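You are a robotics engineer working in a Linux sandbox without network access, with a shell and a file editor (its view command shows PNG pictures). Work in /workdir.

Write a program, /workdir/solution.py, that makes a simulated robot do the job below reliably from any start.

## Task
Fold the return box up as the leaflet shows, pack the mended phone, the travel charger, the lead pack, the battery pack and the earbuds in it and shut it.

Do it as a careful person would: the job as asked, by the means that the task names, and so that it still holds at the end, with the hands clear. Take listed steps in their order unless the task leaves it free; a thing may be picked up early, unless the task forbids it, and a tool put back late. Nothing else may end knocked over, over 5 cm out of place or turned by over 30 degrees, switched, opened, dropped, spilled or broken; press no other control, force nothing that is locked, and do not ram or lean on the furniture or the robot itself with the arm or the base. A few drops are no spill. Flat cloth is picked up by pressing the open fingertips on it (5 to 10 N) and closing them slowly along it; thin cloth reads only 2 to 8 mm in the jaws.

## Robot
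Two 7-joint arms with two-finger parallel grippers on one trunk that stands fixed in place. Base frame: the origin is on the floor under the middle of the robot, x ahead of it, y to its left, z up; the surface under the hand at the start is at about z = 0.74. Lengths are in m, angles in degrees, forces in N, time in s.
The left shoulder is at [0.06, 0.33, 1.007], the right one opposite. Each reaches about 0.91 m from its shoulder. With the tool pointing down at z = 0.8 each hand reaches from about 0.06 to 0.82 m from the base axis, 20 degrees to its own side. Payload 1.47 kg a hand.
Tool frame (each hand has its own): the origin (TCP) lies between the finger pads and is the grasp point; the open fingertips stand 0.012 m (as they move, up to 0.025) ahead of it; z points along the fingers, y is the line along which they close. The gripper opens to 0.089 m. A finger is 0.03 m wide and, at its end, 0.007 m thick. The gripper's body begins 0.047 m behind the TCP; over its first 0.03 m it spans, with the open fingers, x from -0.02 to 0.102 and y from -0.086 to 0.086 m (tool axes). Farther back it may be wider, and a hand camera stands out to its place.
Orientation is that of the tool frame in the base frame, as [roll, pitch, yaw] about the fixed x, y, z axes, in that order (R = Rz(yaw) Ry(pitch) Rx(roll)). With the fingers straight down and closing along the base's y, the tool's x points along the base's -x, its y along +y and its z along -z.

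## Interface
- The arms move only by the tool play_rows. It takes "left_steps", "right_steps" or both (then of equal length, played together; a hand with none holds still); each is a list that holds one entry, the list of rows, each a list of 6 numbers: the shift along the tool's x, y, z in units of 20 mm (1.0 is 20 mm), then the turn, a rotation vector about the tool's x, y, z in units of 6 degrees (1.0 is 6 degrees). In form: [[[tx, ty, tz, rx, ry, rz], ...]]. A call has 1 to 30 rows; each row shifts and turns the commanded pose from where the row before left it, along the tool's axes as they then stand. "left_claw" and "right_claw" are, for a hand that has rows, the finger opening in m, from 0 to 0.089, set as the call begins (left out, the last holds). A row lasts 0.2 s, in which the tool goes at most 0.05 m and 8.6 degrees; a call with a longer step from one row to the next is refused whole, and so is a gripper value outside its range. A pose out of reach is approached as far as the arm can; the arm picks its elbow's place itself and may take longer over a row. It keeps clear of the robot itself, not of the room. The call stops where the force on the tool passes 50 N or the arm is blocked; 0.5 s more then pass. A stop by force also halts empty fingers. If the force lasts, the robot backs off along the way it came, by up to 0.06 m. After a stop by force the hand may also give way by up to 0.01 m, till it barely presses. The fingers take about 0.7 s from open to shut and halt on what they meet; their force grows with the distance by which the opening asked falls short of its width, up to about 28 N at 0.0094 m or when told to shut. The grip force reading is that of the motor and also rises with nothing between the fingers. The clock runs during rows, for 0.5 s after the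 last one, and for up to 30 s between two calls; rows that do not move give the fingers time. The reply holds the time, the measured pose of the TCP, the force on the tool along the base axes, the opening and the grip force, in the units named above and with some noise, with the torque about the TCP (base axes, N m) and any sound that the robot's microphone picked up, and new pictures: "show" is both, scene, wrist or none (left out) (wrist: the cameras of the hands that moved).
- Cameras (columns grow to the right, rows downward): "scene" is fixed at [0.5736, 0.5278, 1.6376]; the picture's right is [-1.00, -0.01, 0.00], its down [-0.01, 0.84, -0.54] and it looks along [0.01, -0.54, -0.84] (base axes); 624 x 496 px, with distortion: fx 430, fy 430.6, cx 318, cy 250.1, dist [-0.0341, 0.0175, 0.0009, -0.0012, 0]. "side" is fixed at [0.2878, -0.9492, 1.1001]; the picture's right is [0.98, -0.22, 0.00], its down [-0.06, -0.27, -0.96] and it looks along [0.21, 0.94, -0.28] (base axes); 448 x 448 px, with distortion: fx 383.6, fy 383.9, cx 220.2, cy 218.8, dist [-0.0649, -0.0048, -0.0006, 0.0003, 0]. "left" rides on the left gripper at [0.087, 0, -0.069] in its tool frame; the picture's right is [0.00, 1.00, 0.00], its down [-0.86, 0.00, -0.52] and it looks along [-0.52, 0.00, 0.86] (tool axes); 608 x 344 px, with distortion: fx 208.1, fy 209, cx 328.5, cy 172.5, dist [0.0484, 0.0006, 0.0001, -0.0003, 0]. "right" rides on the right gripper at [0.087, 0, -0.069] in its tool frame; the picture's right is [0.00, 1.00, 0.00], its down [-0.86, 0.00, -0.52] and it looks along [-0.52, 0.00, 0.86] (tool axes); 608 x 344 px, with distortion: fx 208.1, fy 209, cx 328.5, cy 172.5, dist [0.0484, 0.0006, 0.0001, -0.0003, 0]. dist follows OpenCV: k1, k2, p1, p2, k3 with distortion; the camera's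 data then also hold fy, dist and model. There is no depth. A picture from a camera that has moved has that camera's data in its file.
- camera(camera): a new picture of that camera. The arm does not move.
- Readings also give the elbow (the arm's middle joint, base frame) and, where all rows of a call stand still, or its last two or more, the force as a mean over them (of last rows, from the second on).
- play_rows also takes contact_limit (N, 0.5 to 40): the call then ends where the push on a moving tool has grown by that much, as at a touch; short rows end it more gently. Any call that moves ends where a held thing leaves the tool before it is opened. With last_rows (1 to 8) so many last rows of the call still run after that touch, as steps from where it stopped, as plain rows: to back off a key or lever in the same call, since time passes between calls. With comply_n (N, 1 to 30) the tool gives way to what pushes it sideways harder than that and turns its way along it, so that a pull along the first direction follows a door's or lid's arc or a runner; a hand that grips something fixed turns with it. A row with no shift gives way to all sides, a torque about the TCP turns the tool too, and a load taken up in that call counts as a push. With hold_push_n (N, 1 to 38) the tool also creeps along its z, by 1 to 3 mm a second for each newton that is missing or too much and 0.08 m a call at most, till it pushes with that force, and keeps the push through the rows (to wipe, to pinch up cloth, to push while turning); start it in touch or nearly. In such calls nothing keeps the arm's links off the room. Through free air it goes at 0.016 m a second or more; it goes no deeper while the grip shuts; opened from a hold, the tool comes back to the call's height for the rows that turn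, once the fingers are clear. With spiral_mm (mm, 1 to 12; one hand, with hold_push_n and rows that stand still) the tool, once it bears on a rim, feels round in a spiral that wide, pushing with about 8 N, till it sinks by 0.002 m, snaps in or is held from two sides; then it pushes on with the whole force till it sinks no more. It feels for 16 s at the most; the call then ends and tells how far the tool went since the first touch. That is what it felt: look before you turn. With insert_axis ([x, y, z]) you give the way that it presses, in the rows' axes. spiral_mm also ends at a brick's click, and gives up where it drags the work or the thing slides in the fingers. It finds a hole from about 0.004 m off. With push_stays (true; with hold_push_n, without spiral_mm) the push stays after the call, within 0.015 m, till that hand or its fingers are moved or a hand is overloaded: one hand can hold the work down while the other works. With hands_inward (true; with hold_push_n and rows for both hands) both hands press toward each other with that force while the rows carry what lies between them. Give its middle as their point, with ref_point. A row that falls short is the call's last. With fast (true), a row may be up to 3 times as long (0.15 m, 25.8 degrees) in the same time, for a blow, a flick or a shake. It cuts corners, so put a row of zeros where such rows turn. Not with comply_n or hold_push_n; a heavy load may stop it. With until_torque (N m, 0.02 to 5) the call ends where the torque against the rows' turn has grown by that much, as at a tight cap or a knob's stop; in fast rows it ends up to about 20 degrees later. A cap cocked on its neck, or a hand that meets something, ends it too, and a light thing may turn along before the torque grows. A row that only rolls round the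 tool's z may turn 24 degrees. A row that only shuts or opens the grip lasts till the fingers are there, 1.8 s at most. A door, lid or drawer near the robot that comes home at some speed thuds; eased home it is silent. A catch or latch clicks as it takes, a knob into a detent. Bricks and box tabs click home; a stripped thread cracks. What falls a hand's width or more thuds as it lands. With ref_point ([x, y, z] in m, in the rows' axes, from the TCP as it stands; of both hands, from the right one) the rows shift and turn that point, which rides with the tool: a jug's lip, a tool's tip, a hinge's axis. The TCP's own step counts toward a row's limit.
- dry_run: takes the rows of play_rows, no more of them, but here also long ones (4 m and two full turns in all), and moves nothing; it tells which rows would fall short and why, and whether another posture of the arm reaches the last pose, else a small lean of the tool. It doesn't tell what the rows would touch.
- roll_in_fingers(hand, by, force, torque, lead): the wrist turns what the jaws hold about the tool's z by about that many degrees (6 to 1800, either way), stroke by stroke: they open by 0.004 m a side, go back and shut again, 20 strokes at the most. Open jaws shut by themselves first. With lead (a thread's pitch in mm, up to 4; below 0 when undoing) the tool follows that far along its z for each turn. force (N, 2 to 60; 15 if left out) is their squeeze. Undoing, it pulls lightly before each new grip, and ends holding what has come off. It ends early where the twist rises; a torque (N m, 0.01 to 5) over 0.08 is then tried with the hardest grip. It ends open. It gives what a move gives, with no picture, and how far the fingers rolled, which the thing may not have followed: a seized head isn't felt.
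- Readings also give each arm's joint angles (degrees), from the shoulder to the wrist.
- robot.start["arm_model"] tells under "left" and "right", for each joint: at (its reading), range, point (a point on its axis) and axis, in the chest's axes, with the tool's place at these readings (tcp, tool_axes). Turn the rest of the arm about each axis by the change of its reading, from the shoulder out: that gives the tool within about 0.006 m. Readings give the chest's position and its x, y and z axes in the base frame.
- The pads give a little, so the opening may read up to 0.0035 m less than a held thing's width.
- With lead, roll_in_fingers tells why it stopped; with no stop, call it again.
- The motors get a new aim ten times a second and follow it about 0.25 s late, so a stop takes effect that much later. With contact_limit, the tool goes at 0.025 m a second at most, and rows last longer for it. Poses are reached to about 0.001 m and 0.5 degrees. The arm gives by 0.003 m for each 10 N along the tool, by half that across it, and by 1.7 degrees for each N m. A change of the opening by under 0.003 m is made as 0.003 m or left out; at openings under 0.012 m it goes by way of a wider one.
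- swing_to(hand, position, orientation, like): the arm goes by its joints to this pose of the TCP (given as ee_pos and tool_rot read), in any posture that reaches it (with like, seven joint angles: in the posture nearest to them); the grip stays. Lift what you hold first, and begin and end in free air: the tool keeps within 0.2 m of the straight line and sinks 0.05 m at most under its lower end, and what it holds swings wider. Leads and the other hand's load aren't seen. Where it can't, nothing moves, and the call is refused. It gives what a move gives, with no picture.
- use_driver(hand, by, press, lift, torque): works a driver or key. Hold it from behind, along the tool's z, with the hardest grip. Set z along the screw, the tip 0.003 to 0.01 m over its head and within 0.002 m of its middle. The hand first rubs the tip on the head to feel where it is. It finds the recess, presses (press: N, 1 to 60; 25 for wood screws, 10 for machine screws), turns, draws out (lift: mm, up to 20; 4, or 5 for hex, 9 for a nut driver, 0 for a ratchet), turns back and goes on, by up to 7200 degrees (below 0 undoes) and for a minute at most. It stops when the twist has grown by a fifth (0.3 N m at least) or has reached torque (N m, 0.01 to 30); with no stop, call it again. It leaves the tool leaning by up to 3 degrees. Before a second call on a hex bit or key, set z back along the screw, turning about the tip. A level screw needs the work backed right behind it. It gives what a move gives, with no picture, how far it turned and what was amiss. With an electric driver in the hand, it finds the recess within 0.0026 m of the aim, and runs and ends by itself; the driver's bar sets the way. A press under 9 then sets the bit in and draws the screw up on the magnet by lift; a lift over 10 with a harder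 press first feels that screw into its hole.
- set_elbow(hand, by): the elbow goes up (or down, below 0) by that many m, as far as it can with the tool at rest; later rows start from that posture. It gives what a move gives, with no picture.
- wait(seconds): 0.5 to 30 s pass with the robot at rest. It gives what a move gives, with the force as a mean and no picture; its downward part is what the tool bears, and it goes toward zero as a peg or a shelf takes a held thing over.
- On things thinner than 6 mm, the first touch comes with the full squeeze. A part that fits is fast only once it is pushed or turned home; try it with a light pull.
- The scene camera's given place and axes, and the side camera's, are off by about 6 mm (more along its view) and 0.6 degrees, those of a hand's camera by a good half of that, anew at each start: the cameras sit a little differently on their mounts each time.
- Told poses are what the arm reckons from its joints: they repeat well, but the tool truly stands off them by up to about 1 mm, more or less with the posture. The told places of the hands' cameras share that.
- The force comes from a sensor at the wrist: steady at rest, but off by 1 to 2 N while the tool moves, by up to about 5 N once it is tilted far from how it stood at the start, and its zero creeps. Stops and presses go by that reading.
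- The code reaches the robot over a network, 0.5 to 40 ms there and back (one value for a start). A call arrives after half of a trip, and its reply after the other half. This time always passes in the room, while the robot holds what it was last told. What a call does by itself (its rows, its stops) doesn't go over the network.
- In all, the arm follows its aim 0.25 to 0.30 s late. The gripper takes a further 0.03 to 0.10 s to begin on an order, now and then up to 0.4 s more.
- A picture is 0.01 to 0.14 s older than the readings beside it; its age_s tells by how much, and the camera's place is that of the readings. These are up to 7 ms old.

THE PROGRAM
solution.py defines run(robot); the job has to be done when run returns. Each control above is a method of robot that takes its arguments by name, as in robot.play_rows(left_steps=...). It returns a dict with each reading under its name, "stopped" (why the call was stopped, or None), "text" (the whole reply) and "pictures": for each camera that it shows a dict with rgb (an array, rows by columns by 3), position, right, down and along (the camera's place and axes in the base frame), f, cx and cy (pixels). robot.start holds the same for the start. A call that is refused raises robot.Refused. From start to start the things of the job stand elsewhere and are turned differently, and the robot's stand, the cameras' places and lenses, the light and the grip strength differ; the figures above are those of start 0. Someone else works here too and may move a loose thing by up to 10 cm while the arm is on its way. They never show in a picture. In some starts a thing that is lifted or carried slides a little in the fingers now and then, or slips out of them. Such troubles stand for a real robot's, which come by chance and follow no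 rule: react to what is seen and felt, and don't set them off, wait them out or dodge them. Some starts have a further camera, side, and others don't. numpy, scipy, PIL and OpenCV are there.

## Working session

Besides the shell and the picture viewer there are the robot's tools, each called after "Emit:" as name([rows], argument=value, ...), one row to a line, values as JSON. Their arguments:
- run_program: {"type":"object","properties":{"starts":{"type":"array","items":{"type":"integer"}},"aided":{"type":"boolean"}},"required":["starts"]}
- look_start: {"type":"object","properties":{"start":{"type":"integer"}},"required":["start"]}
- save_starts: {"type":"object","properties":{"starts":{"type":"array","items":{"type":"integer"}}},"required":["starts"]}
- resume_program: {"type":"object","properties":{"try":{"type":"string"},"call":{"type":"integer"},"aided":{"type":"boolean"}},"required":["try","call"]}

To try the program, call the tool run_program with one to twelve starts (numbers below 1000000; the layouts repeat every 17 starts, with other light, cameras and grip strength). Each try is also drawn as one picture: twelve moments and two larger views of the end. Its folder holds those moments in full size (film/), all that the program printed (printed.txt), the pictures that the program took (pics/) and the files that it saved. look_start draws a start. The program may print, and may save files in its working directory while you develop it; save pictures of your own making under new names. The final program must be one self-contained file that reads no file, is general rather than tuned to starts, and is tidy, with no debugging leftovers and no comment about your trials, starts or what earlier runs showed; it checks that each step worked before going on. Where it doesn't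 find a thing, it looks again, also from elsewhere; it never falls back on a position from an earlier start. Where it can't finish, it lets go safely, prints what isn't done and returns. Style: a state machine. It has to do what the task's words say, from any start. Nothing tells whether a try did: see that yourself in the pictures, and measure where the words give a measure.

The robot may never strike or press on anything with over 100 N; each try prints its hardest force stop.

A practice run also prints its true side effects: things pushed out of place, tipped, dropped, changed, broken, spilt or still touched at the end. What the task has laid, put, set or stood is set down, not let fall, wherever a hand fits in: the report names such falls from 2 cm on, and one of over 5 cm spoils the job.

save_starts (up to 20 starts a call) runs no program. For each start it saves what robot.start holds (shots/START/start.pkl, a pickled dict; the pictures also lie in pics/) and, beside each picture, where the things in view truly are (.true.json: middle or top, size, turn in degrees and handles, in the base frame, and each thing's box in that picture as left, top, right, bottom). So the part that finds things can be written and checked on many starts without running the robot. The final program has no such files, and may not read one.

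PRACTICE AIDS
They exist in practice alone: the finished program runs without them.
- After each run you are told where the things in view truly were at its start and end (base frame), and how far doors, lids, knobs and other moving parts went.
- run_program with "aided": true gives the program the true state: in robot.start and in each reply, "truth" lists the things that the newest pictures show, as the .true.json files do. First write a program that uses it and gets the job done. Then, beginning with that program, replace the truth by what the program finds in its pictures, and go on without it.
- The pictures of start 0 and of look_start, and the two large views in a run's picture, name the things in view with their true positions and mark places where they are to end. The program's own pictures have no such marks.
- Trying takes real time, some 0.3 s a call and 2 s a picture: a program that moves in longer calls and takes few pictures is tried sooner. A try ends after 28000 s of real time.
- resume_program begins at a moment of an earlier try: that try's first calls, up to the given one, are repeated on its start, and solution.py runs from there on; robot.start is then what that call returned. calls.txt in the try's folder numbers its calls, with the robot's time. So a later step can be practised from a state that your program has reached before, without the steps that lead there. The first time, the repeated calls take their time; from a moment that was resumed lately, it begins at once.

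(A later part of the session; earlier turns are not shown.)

View /workdir/v/a.png

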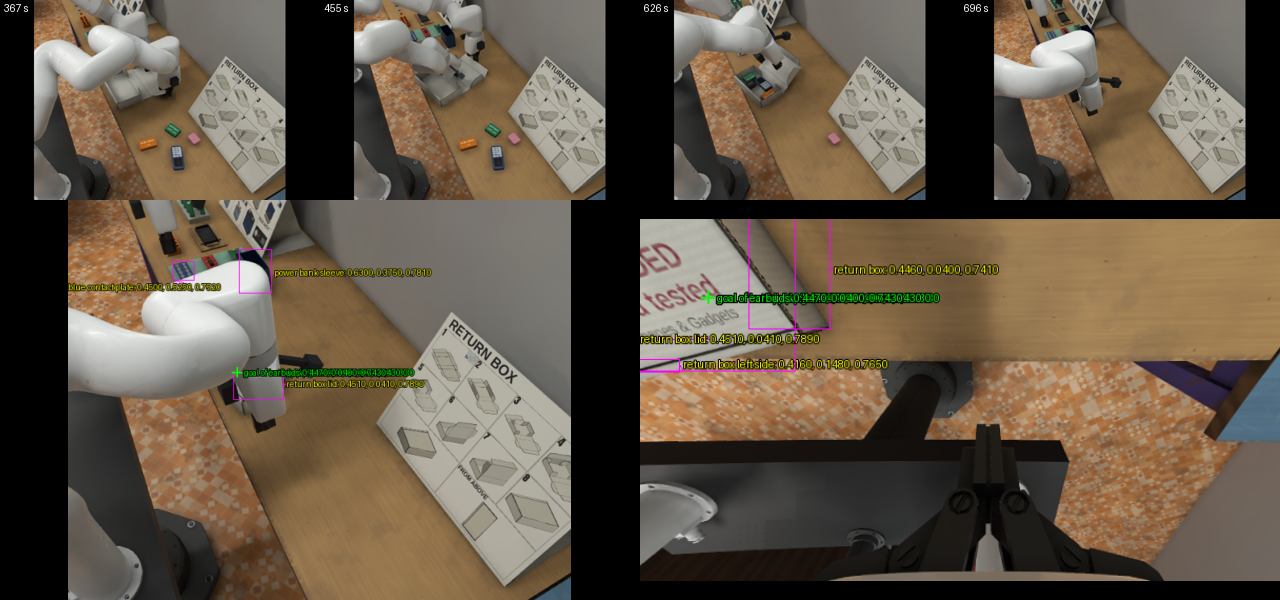

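Emit:
run_program(starts=[204,205,206,207,208,209])

```text
start 204: the program ran to its end; ended at 642 s after 343 calls; force stops 1, the hardest at 50 N; side effects: none; picture: runs/078_start204/film.png
truly, at the start (base frame, m): return box middle [0.567, 0.0, 0.741], turned -59.0 degrees; mended phone middle [0.384, 0.333, 0.748], turned 27.0 degrees; return box inside top [0.569, 0.001, 0.743], turned -59.0 degrees; travel charger middle [0.543, 0.266, 0.751], turned -50.0 degrees; lead pack middle [0.384, -0.193, 0.75], turned -8.0 degrees; battery pack middle [0.475, -0.32, 0.748], turned 21.0 degrees; earbuds middle [0.554, -0.256, 0.751], turned -55.0 degrees; return box right front ear middle [0.563, -0.16, 0.741], turned to -0.0 degrees (shut 90.0, open 0.0); return box inner wall middle [0.449, -0.072, 0.741], turned to -0.0 degrees (shut 90.0, open 0.0); return box wall top middle [0.472, -0.058, 0.741], turned to -0.0 degrees (shut 90.0, open 0.0); return box front wall middle [0.495, -0.044, 0.741], turned to -0.0 degrees (shut 90.0, open 0.0); return box right side middle [0.638, -0.115, 0.741], turned to 0.0 degrees (shut 90.0, open 0.0); return box left side middle [0.497, 0.116, 0.741], turned to 0.0 degrees (shut 90.0, open 0.0); return box left front ear middle [0.423, 0.07, 0.741], turned to -0.0 degrees (shut 90.0, open 0.0); return box left back ear middle [0.57, 0.16, 0.741], turned to 0.0 degrees (shut 90.0, open 0.0); return box leaflet middle [0.737, -0.355, 0.873], turned -90.0 degrees
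truly, at the end (base frame, m): return box middle [0.451, 0.06, 0.741], turned -78.0 degrees; mended phone middle [0.482, 0.068, 0.751], turned 13.0 degrees; return box inside top [0.453, 0.06, 0.743], turned -78.0 degrees; travel charger middle [0.427, 0.09, 0.754], turned 12.0 degrees; lead pack middle [0.471, -0.017, 0.753], turned -167.0 degrees; battery pack middle [0.436, 0.137, 0.751], turned 12.0 degrees; earbuds middle [0.437, 0.035, 0.754], turned 12.0 degrees; return box left lid wing middle [0.432, 0.165, 0.771], turned to 90.6 degrees (shut 90.0, open 0.0); return box left side middle [0.427, 0.169, 0.765], turned to 89.3 degrees (shut 90.0, open 0.0); return box left back ear middle [0.49, 0.156, 0.765], turned to 89.4 degrees (shut 90.0, open 0.0); return box left front ear middle [0.376, 0.128, 0.765], turned to 89.6 degrees (shut 90.0, open 0.0); shallow cell frame middle [0.403, 0.475, 0.746], turned -90.0 degrees; power bank lid middle [0.49, 0.475, 0.751], turned -90.0 degrees; return box lid middle [0.458, 0.062, 0.788], turned to 92.8 degrees (shut 90.0, open 0.0); return box wall top middle [0.394, 0.048, 0.789], turned to 90.5 degrees (shut 90.0, open 0.0); power bank sleeve middle [0.58, 0.475, 0.781], turned -90.0 degrees
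truly, parts that move: return box right front ear turns from 90 (shut) to 0 (open) degrees: -0 at the start, -56.2 to 146.2 on the way, 89.6 at the end; return box inner wall turns from 90 (shut) to 0 (open) degrees: -0 at the start, -0 to 109.9 on the way, 88.7 at the end; return box wall top turns from 90 (shut) to 0 (open) degrees: -0 at the start, -0.1 to 98.4 on the way, 90.5 at the end; return box front wall turns from 90 (shut) to 0 (open) degrees: -0 at the start, -0.1 to 90.6 on the way, 89.4 at the end; return box right side turns from 90 (shut) to 0 (open) degrees: 0 at the start, 0 to 153.8 on the way, 89.3 at the end; return box left side turns from 90 (shut) to 0 (open) degrees: 0 at the start, 0 to 154 on the way, 89.3 at the end; return box left front ear turns from 90 (shut) to 0 (open) degrees: -0 at the start, -56.8 to 150.1 on the way, 89.6 at the end; return box left back ear turns from 90 (shut) to 0 (open) degrees: 0 at the start, -56.8 to 144.3 on the way, 89.4 at the end
SIDE (left side): the arm was held up: stopped in row 3 (left hand): the force on the tool passed its limit at 50 N (the readings are from after the stop); the commanded pose is now the measured one

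start 205: the program ran to its end; ended at 696 s after 367 calls; force stops 0; side effects: none; picture: runs/078_start205/film.png
truly, at the start (base frame, m): return box middle [0.47, -0.106, 0.741], turned -88.0 degrees; mended phone middle [0.393, 0.131, 0.748], turned 157.0 degrees; return box inside top [0.472, -0.106, 0.743], turned -88.0 degrees; travel charger middle [0.648, 0.107, 0.751], turned -15.0 degrees; lead pack middle [0.411, -0.424, 0.75], turned -148.0 degrees; battery pack middle [0.552, -0.388, 0.748], turned 17.0 degrees; earbuds middle [0.472, -0.337, 0.751], turned 130.0 degrees; return box right front ear middle [0.387, -0.244, 0.741], turned to -0.0 degrees (shut 90.0, open 0.0); return box right side middle [0.474, -0.241, 0.741], turned to 0.0 degrees (shut 90.0, open 0.0); return box left front ear middle [0.379, 0.026, 0.741], turned to -0.0 degrees (shut 90.0, open 0.0); return box left side middle [0.466, 0.029, 0.741], turned to 0.0 degrees (shut 90.0, open 0.0); return box right back ear middle [0.559, -0.239, 0.741], turned to 0.0 degrees (shut 90.0, open 0.0); return box front wall middle [0.385, -0.109, 0.741], turned to -0.0 degrees (shut 90.0, open 0.0); return box wall top middle [0.358, -0.11, 0.741], turned to -0.0 degrees (shut 90.0, open 0.0); return box inner wall middle [0.332, -0.11, 0.741], turned to -0.0 degrees (shut 90.0, open 0.0); return box left back ear middle [0.551, 0.031, 0.741], turned to 0.0 degrees (shut 90.0, open 0.0)
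truly, at the end (base frame, m): return box middle [0.401, -0.062, 0.741], turned -77.0 degrees; mended phone middle [0.43, -0.054, 0.751], turned 13.0 degrees; return box inside top [0.402, -0.062, 0.743], turned -77.0 degrees; travel charger middle [0.37, -0.034, 0.754], turned 13.0 degrees; lead pack middle [0.42, -0.137, 0.753], turned -166.0 degrees; battery pack middle [0.382, 0.018, 0.751], turned 14.0 degrees; earbuds middle [0.383, -0.087, 0.754], turned 13.0 degrees; shallow cell frame middle [0.403, 0.325, 0.746], turned -90.0 degrees; power bank lid middle [0.49, 0.325, 0.751], turned -90.0 degrees; return box right lid wing middle [0.429, -0.164, 0.771], turned to 95.4 degrees (shut 90.0, open 0.0); return box right side middle [0.426, -0.171, 0.765], turned to 89.7 degrees (shut 90.0, open 0.0); return box right front ear middle [0.363, -0.156, 0.765], turned to 89.6 degrees (shut 90.0, open 0.0); power bank sleeve middle [0.58, 0.325, 0.781], turned -90.0 degrees; return box right back ear middle [0.477, -0.132, 0.765], turned to 89.4 degrees (shut 90.0, open 0.0); blue contact plate middle [0.4, 0.475, 0.752], turned -90.0 degrees; return box wall top middle [0.344, -0.076, 0.788], turned to 90.7 degrees (shut 90.0, open 0.0)
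truly, parts that move: return box right front ear turns from 90 (shut) to 0 (open) degrees: -0 at the start, -47.2 to 152.6 on the way, 89.6 at the end; return box right side turns from 90 (shut) to 0 (open) degrees: 0 at the start, 0 to 151.3 on the way, 89.7 at the end; return box left front ear turns from 90 (shut) to 0 (open) degrees: -0 at the start, -51.7 to 149 on the way, 89.6 at the end; return box left side turns from 90 (shut) to 0 (open) degrees: 0 at the start, 0 to 152.5 on the way, 89.8 at the end; return box right back ear turns from 90 (shut) to 0 (open) degrees: 0 at the start, -47.1 to 144.5 on the way, 89.4 at the end; return box front wall turns from 90 (shut) to 0 (open) degrees: -0 at the start, -0.1 to 91.1 on the way, 89.4 at the end; return box wall top turns from 90 (shut) to 0 (open) degrees: -0 at the start, -0 to 98.4 on the way, 90.7 at the end; return box inner wall turns from 90 (shut) to 0 (open) degrees: -0 at the start, -0 to 108.7 on the way, 88.4 at the end
PACK (packing): the battery pack is not between the fingers

start 206: the program ran to its end; ended at 699 s after 374 calls; force stops 0; side effects: none; picture: runs/078_start206/film.png
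truly, at the start (base frame, m): return box middle [0.544, -0.044, 0.741], turned -68.0 degrees; mended phone middle [0.603, 0.241, 0.748], turned 157.0 degrees; return box inside top [0.545, -0.043, 0.743], turned -68.0 degrees; travel charger middle [0.502, 0.198, 0.751], turned 107.0 degrees; lead pack middle [0.441, -0.316, 0.75], turned -10.0 degrees; battery pack middle [0.563, -0.303, 0.748], turned -67.0 degrees; earbuds middle [0.633, -0.231, 0.751], turned -83.0 degrees; return box right front ear middle [0.513, -0.201, 0.741], turned to -0.0 degrees (shut 90.0, open 0.0); return box right side middle [0.594, -0.169, 0.741], turned to 0.0 degrees (shut 90.0, open 0.0); return box leaflet middle [0.778, -0.451, 0.873], turned -88.0 degrees; return box right back ear middle [0.673, -0.137, 0.741], turned to 0.0 degrees (shut 90.0, open 0.0); return box left front ear middle [0.412, 0.049, 0.741], turned to -0.0 degrees (shut 90.0, open 0.0); return box left side middle [0.493, 0.082, 0.741], turned to 0.0 degrees (shut 90.0, open 0.0); return box front wall middle [0.465, -0.075, 0.741], turned to -0.0 degrees (shut 90.0, open 0.0); return box wall top middle [0.44, -0.085, 0.741], turned to -0.0 degrees (shut 90.0, open 0.0); return box inner wall middle [0.415, -0.095, 0.741], turned to -0.0 degrees (shut 90.0, open 0.0)
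truly, at the end (base frame, m): return box middle [0.447, 0.041, 0.741], turned -74.0 degrees; mended phone middle [0.477, 0.052, 0.751], turned 17.0 degrees; return box inside top [0.449, 0.042, 0.743], turned -74.0 degrees; travel charger middle [0.417, 0.068, 0.754], turned -163.0 degrees; lead pack middle [0.473, -0.033, 0.753], turned -164.0 degrees; battery pack middle [0.427, 0.118, 0.751], turned -164.0 degrees; earbuds middle [0.43, 0.014, 0.754], turned -164.0 degrees; shallow cell frame middle [0.453, 0.375, 0.746], turned -90.0 degrees; return box left lid wing middle [0.421, 0.145, 0.771], turned to 90.1 degrees (shut 90.0, open 0.0); return box left side middle [0.416, 0.148, 0.765], turned to 89.4 degrees (shut 90.0, open 0.0); power bank lid middle [0.54, 0.375, 0.751], turned -90.0 degrees; return box left back ear middle [0.479, 0.139, 0.765], turned to 89.4 degrees (shut 90.0, open 0.0); return box left front ear middle [0.368, 0.104, 0.765], turned to 89.6 degrees (shut 90.0, open 0.0); power bank sleeve middle [0.63, 0.375, 0.781], turned -90.0 degrees; blue contact plate middle [0.45, 0.525, 0.752], turned -90.0 degrees; return box lid middle [0.454, 0.043, 0.788], turned to 92.8 degrees (shut 90.0, open 0.0)
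truly, parts that move: return box right front ear turns from 90 (shut) to 0 (open) degrees: -0 at the start, -48.5 to 147.4 on the way, 89.6 at the end; return box right side turns from 90 (shut) to 0 (open) degrees: 0 at the start, 0 to 151.7 on the way, 89.3 at the end; return box right back ear turns from 90 (shut) to 0 (open) degrees: 0 at the start, -48.5 to 141.5 on the way, 89.4 at the end; return box left front ear turns from 90 (shut) to 0 (open) degrees: -0 at the start, -53.9 to 151.9 on the way, 89.6 at the end; return box left side turns from 90 (shut) to 0 (open) degrees: 0 at the start, 0 to 153.1 on the way, 89.4 at the end; return box front wall turns from 90 (shut) to 0 (open) degrees: -0 at the start, -0.5 to 90.7 on the way, 89.4 at the end; return box wall top turns from 90 (shut) to 0 (open) degrees: -0 at the start, -0.3 to 98.5 on the way, 90.7 at the end; return box inner wall turns from 90 (shut) to 0 (open) degrees: -0 at the start, -0 to 108.6 on the way, 88.4 at the end
PARK (right side): the earbuds is not between the fingers

start 207: the program ran to its end; ended at 645 s after 344 calls; force stops 0; side effects: none; picture: runs/078_start207/film.png
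truly, at the start (base frame, m): return box middle [0.49, 0.008, 0.741], turned -93.0 degrees; mended phone middle [0.486, 0.217, 0.748], turned 61.0 degrees; return box inside top [0.491, 0.008, 0.743], turned -93.0 degrees; travel charger middle [0.617, 0.27, 0.751], turned -141.0 degrees; lead pack middle [0.46, -0.296, 0.75], turned -52.0 degrees; battery pack middle [0.602, -0.211, 0.748], turned 92.0 degrees; earbuds middle [0.601, -0.31, 0.751], turned -92.0 degrees; return box left front ear middle [0.41, 0.148, 0.741], turned to -0.0 degrees (shut 90.0, open 0.0); return box left side middle [0.498, 0.143, 0.741], turned to 0.0 degrees (shut 90.0, open 0.0); return box left back ear middle [0.582, 0.138, 0.741], turned to 0.0 degrees (shut 90.0, open 0.0); return box front wall middle [0.405, 0.013, 0.741], turned to -0.0 degrees (shut 90.0, open 0.0); return box wall top middle [0.378, 0.014, 0.741], turned to -0.0 degrees (shut 90.0, open 0.0); return box inner wall middle [0.351, 0.016, 0.741], turned to -0.0 degrees (shut 90.0, open 0.0); return box back wall middle [0.575, 0.003, 0.741], turned to -0.0 degrees (shut 90.0, open 0.0); return box right front ear middle [0.395, -0.122, 0.741], turned to -0.0 degrees (shut 90.0, open 0.0); return box left lid wing middle [0.665, 0.122, 0.741], turned to 0.0 degrees (shut 90.0, open 0.0)
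truly, at the end (base frame, m): return box middle [0.446, 0.041, 0.741], turned -74.0 degrees; mended phone middle [0.476, 0.051, 0.751], turned 16.0 degrees; return box inside top [0.448, 0.042, 0.743], turned -74.0 degrees; travel charger middle [0.414, 0.069, 0.754], turned -164.0 degrees; lead pack middle [0.472, -0.031, 0.753], turned -163.0 degrees; battery pack middle [0.427, 0.118, 0.751], turned 17.0 degrees; earbuds middle [0.433, 0.016, 0.754], turned -163.0 degrees; return box left lid wing middle [0.421, 0.145, 0.771], turned to 89.8 degrees (shut 90.0, open 0.0); return box left side middle [0.415, 0.149, 0.765], turned to 89.3 degrees (shut 90.0, open 0.0); shallow cell frame middle [0.453, 0.425, 0.746], turned -90.0 degrees; return box left back ear middle [0.479, 0.139, 0.765], turned to 89.4 degrees (shut 90.0, open 0.0); return box left front ear middle [0.367, 0.104, 0.765], turned to 89.6 degrees (shut 90.0, open 0.0); power bank lid middle [0.54, 0.425, 0.751], turned -90.0 degrees; return box lid middle [0.453, 0.043, 0.788], turned to 92.8 degrees (shut 90.0, open 0.0); return box right front ear middle [0.413, -0.054, 0.765], turned to 89.6 degrees (shut 90.0, open 0.0); return box right side middle [0.477, -0.066, 0.765], turned to 89.3 degrees (shut 90.0, open 0.0)
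truly, parts that move: return box left front ear turns from 90 (shut) to 0 (open) degrees: -0 at the start, -49.2 to 151.3 on the way, 89.6 at the end; return box left side turns from 90 (shut) to 0 (open) degrees: 0 at the start, 0 to 151.8 on the way, 89.3 at the end; return box left back ear turns from 90 (shut) to 0 (open) degrees: 0 at the start, -49.2 to 142.4 on the way, 89.4 at the end; return box front wall turns from 90 (shut) to 0 (open) degrees: -0 at the start, -0.1 to 90.9 on the way, 89.4 at the end; return box wall top turns from 90 (shut) to 0 (open) degrees: -0 at the start, -0.5 to 98.3 on the way, 90.7 at the end; return box inner wall turns from 90 (shut) to 0 (open) degrees: -0 at the start, -1 to 108.9 on the way, 88.5 at the end; return box back wall turns from 90 (shut) to 0 (open) degrees: -0 at the start, -0.2 to 90.5 on the way, 87.3 at the end; return box right front ear turns from 90 (shut) to 0 (open) degrees: -0 at the start, -55.1 to 149 on the way, 89.6 at the end

start 208: the program ran to its end; ended at 637 s after 342 calls; force stops 0; side effects: none; picture: runs/078_start208/film.png
truly, at the start (base frame, m): return box middle [0.527, -0.004, 0.741], turned -100.0 degrees; mended phone middle [0.358, 0.249, 0.748], turned -172.0 degrees; return box inside top [0.529, -0.004, 0.743], turned -100.0 degrees; travel charger middle [0.483, 0.274, 0.751], turned 145.0 degrees; lead pack middle [0.342, -0.242, 0.75], turned 78.0 degrees; battery pack middle [0.353, -0.144, 0.748], turned -74.0 degrees; earbuds middle [0.473, -0.319, 0.751], turned 159.0 degrees; return box right front ear middle [0.417, -0.121, 0.741], turned to -0.0 degrees (shut 90.0, open 0.0); return box right side middle [0.503, -0.137, 0.741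], turned to 0.0 degrees (shut 90.0, open 0.0); return box left front ear middle [0.465, 0.144, 0.741], turned to -0.0 degrees (shut 90.0, open 0.0); return box right back ear middle [0.587, -0.152, 0.741], turned to 0.0 degrees (shut 90.0, open 0.0); return box left side middle [0.551, 0.129, 0.741], turned to 0.0 degrees (shut 90.0, open 0.0); return box inner wall middle [0.391, 0.021, 0.741], turned to -0.0 degrees (shut 90.0, open 0.0); return box wall top middle [0.417, 0.016, 0.741], turned to -0.0 degrees (shut 90.0, open 0.0); return box front wall middle [0.444, 0.011, 0.741], turned to -0.0 degrees (shut 90.0, open 0.0); power bank sleeve middle [0.53, 0.425, 0.781], turned -90.0 degrees
truly, at the end (base frame, m): return box middle [0.418, 0.04, 0.741], turned -81.0 degrees; mended phone middle [0.45, 0.045, 0.751], turned -171.0 degrees; return box inside top [0.419, 0.04, 0.743], turned -81.0 degrees; travel charger middle [0.392, 0.071, 0.754], turned -171.0 degrees; lead pack middle [0.434, -0.039, 0.753], turned 8.0 degrees; battery pack middle [0.41, 0.12, 0.751], turned -172.0 degrees; earbuds middle [0.4, 0.014, 0.754], turned -171.0 degrees; return box left lid wing middle [0.406, 0.147, 0.771], turned to 89.7 degrees (shut 90.0, open 0.0); return box left side middle [0.401, 0.151, 0.765], turned to 89.3 degrees (shut 90.0, open 0.0); power bank lid middle [0.44, 0.425, 0.751], turned -90.0 degrees; power bank sleeve middle [0.53, 0.425, 0.781], turned -90.0 degrees; shallow cell frame middle [0.353, 0.425, 0.746], turned -90.0 degrees; return box left back ear middle [0.463, 0.133, 0.765], turned to 89.4 degrees (shut 90.0, open 0.0); return box left front ear middle [0.348, 0.113, 0.765], turned to 89.6 degrees (shut 90.0, open 0.0); return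 box right side middle [0.435, -0.07, 0.765], turned to 89.3 degrees (shut 90.0, open 0.0); return box right lid wing middle [0.438, -0.063, 0.771], turned to 95.2 degrees (shut 90.0, open 0.0)
truly, parts that move: return box right front ear turns from 90 (shut) to 0 (open) degrees: -0 at the start, -53.7 to 148.5 on the way, 89.6 at the end; return box right side turns from 90 (shut) to 0 (open) degrees: 0 at the start, 0 to 153.1 on the way, 89.3 at the end; return box left front ear turns from 90 (shut) to 0 (open) degrees: -0 at the start, -55.5 to 149.8 on the way, 89.6 at the end; return box right back ear turns from 90 (shut) to 0 (open) degrees: 0 at the start, -53.7 to 141.7 on the way, 89.4 at the end; return box left side turns from 90 (shut) to 0 (open) degrees: 0 at the start, 0 to 153.6 on the way, 89.3 at the end; return box inner wall turns from 90 (shut) to 0 (open) degrees: -0 at the start, -0.1 to 108.7 on the way, 88.2 at the end; return box wall top turns from 90 (shut) to 0 (open) degrees: -0 at the start, -0 to 98.5 on the way, 90.9 at the end; return box front wall turns from 90 (shut) to 0 (open) degrees: -0 at the start, -0.1 to 90.6 on the way, 89.4 at the end

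start 209: the program ran to its end; ended at 750 s after 392 calls; force stops 0; side effects: none; picture: runs/078_start209/film.png
truly, at the start (base frame, m): return box middle [0.533, 0.039, 0.741], turned -98.0 degrees; mended phone middle [0.56, 0.284, 0.748], turned -178.0 degrees; return box inside top [0.534, 0.038, 0.743], turned -98.0 degrees; travel charger middle [0.813, 0.24, 0.751], turned 29.0 degrees; lead pack middle [0.488, -0.175, 0.75], turned -106.0 degrees; battery pack middle [0.517, -0.275, 0.748], turned 12.0 degrees; earbuds middle [0.615, -0.278, 0.751], turned -72.0 degrees; return box left front ear middle [0.465, 0.185, 0.741], turned to -0.0 degrees (shut 90.0, open 0.0); return box left side middle [0.552, 0.172, 0.741], turned to 0.0 degrees (shut 90.0, open 0.0); return box right front ear middle [0.427, -0.083, 0.741], turned to -0.0 degrees (shut 90.0, open 0.0); return box right side middle [0.514, -0.095, 0.741], turned to 0.0 degrees (shut 90.0, open 0.0); return box left back ear middle [0.635, 0.16, 0.741], turned to 0.0 degrees (shut 90.0, open 0.0); return box front wall middle [0.448, 0.051, 0.741], turned to -0.0 degrees (shut 90.0, open 0.0); return box wall top middle [0.422, 0.054, 0.741], turned to -0.0 degrees (shut 90.0, open 0.0); return box right back ear middle [0.598, -0.107, 0.741], turned to 0.0 degrees (shut 90.0, open 0.0); return box inner wall middle [0.395, 0.058, 0.741], turned to -0.0 degrees (shut 90.0, open 0.0)
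truly, at the end (base frame, m): return box middle [0.484, 0.177, 0.741], turned -70.0 degrees; mended phone middle [0.514, 0.186, 0.751], turned 20.0 degrees; return box inside top [0.486, 0.178, 0.743], turned -70.0 degrees; travel charger middle [0.453, 0.2, 0.754], turned -161.0 degrees; lead pack middle [0.514, 0.103, 0.753], turned -160.0 degrees; battery pack middle [0.461, 0.25, 0.751], turned -161.0 degrees; earbuds middle [0.472, 0.147, 0.754], turned 20.0 degrees; return box left lid wing middle [0.452, 0.279, 0.771], turned to 90.4 degrees (shut 90.0, open 0.0); return box left side middle [0.446, 0.282, 0.765], turned to 89.2 degrees (shut 90.0, open 0.0); return box left front ear middle [0.401, 0.235, 0.765], turned to 89.6 degrees (shut 90.0, open 0.0); return box wall top middle [0.429, 0.157, 0.789], turned to 87.7 degrees (shut 90.0, open 0.0); return box left back ear middle [0.51, 0.277, 0.765], turned to 89.4 degrees (shut 90.0, open 0.0); return box lid middle [0.491, 0.179, 0.789], turned to 92.6 degrees (shut 90.0, open 0.0); return box lid flap middle [0.437, 0.16, 0.769], turned to 86.9 degrees (shut 90.0, open 0.0); return box inner wall middle [0.433, 0.158, 0.766], turned to 91.4 degrees (shut 90.0, open 0.0); return box front wall middle [0.426, 0.156, 0.765], turned to 89.4 degrees (shut 90.0, open 0.0)
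truly, parts that move: return box left front ear turns from 90 (shut) to 0 (open) degrees: -0 at the start, -49.1 to 148.1 on the way, 89.6 at the end; return box left side turns from 90 (shut) to 0 (open) degrees: 0 at the start, 0 to 151.8 on the way, 89.2 at the end; return box right front ear turns from 90 (shut) to 0 (open) degrees: -0 at the start, -51.5 to 151.6 on the way, 89.6 at the end; return box right side turns from 90 (shut) to 0 (open) degrees: 0 at the start, 0 to 152.5 on the way, 89.2 at the end; return box left back ear turns from 90 (shut) to 0 (open) degrees: 0 at the start, -49 to 143.3 on the way, 89.4 at the end; return box front wall turns from 90 (shut) to 0 (open) degrees: -0 at the start, -0.1 to 91.1 on the way, 89.4 at the end; return box wall top turns from 90 (shut) to 0 (open) degrees: -0 at the start, -1.1 to 87.9 on the way, 87.7 at the end; return box right back ear turns from 90 (shut) to 0 (open) degrees: 0 at the start, -51.4 to 145.2 on the way, 89.4 at the end
PARK (left side): the mended phone is not between the fingers
```

```bash
cd /workdir && md5sum solution.py && ls runs | tail -8 && ls runs/078_start205 runs/078_start205/film | head -40
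```

```text
30e3292d24b6f1c76c74bddcb6479f14  solution.py
077_start157
077_start158
078_start204
078_start205
078_start206
078_start207
078_start208
078_start209
runs/078_start205:
calls.txt
film
film.png
pics
printed.txt
solution.py

runs/078_start205/film:
00_0s.png
01_24s.png
02_48s.png
03_93s.png
04_117s.png
05_156s.png
06_198s.png
07_247s.png
08_319s.png
09_460s.png
10_570s.png
11_696s.png
```

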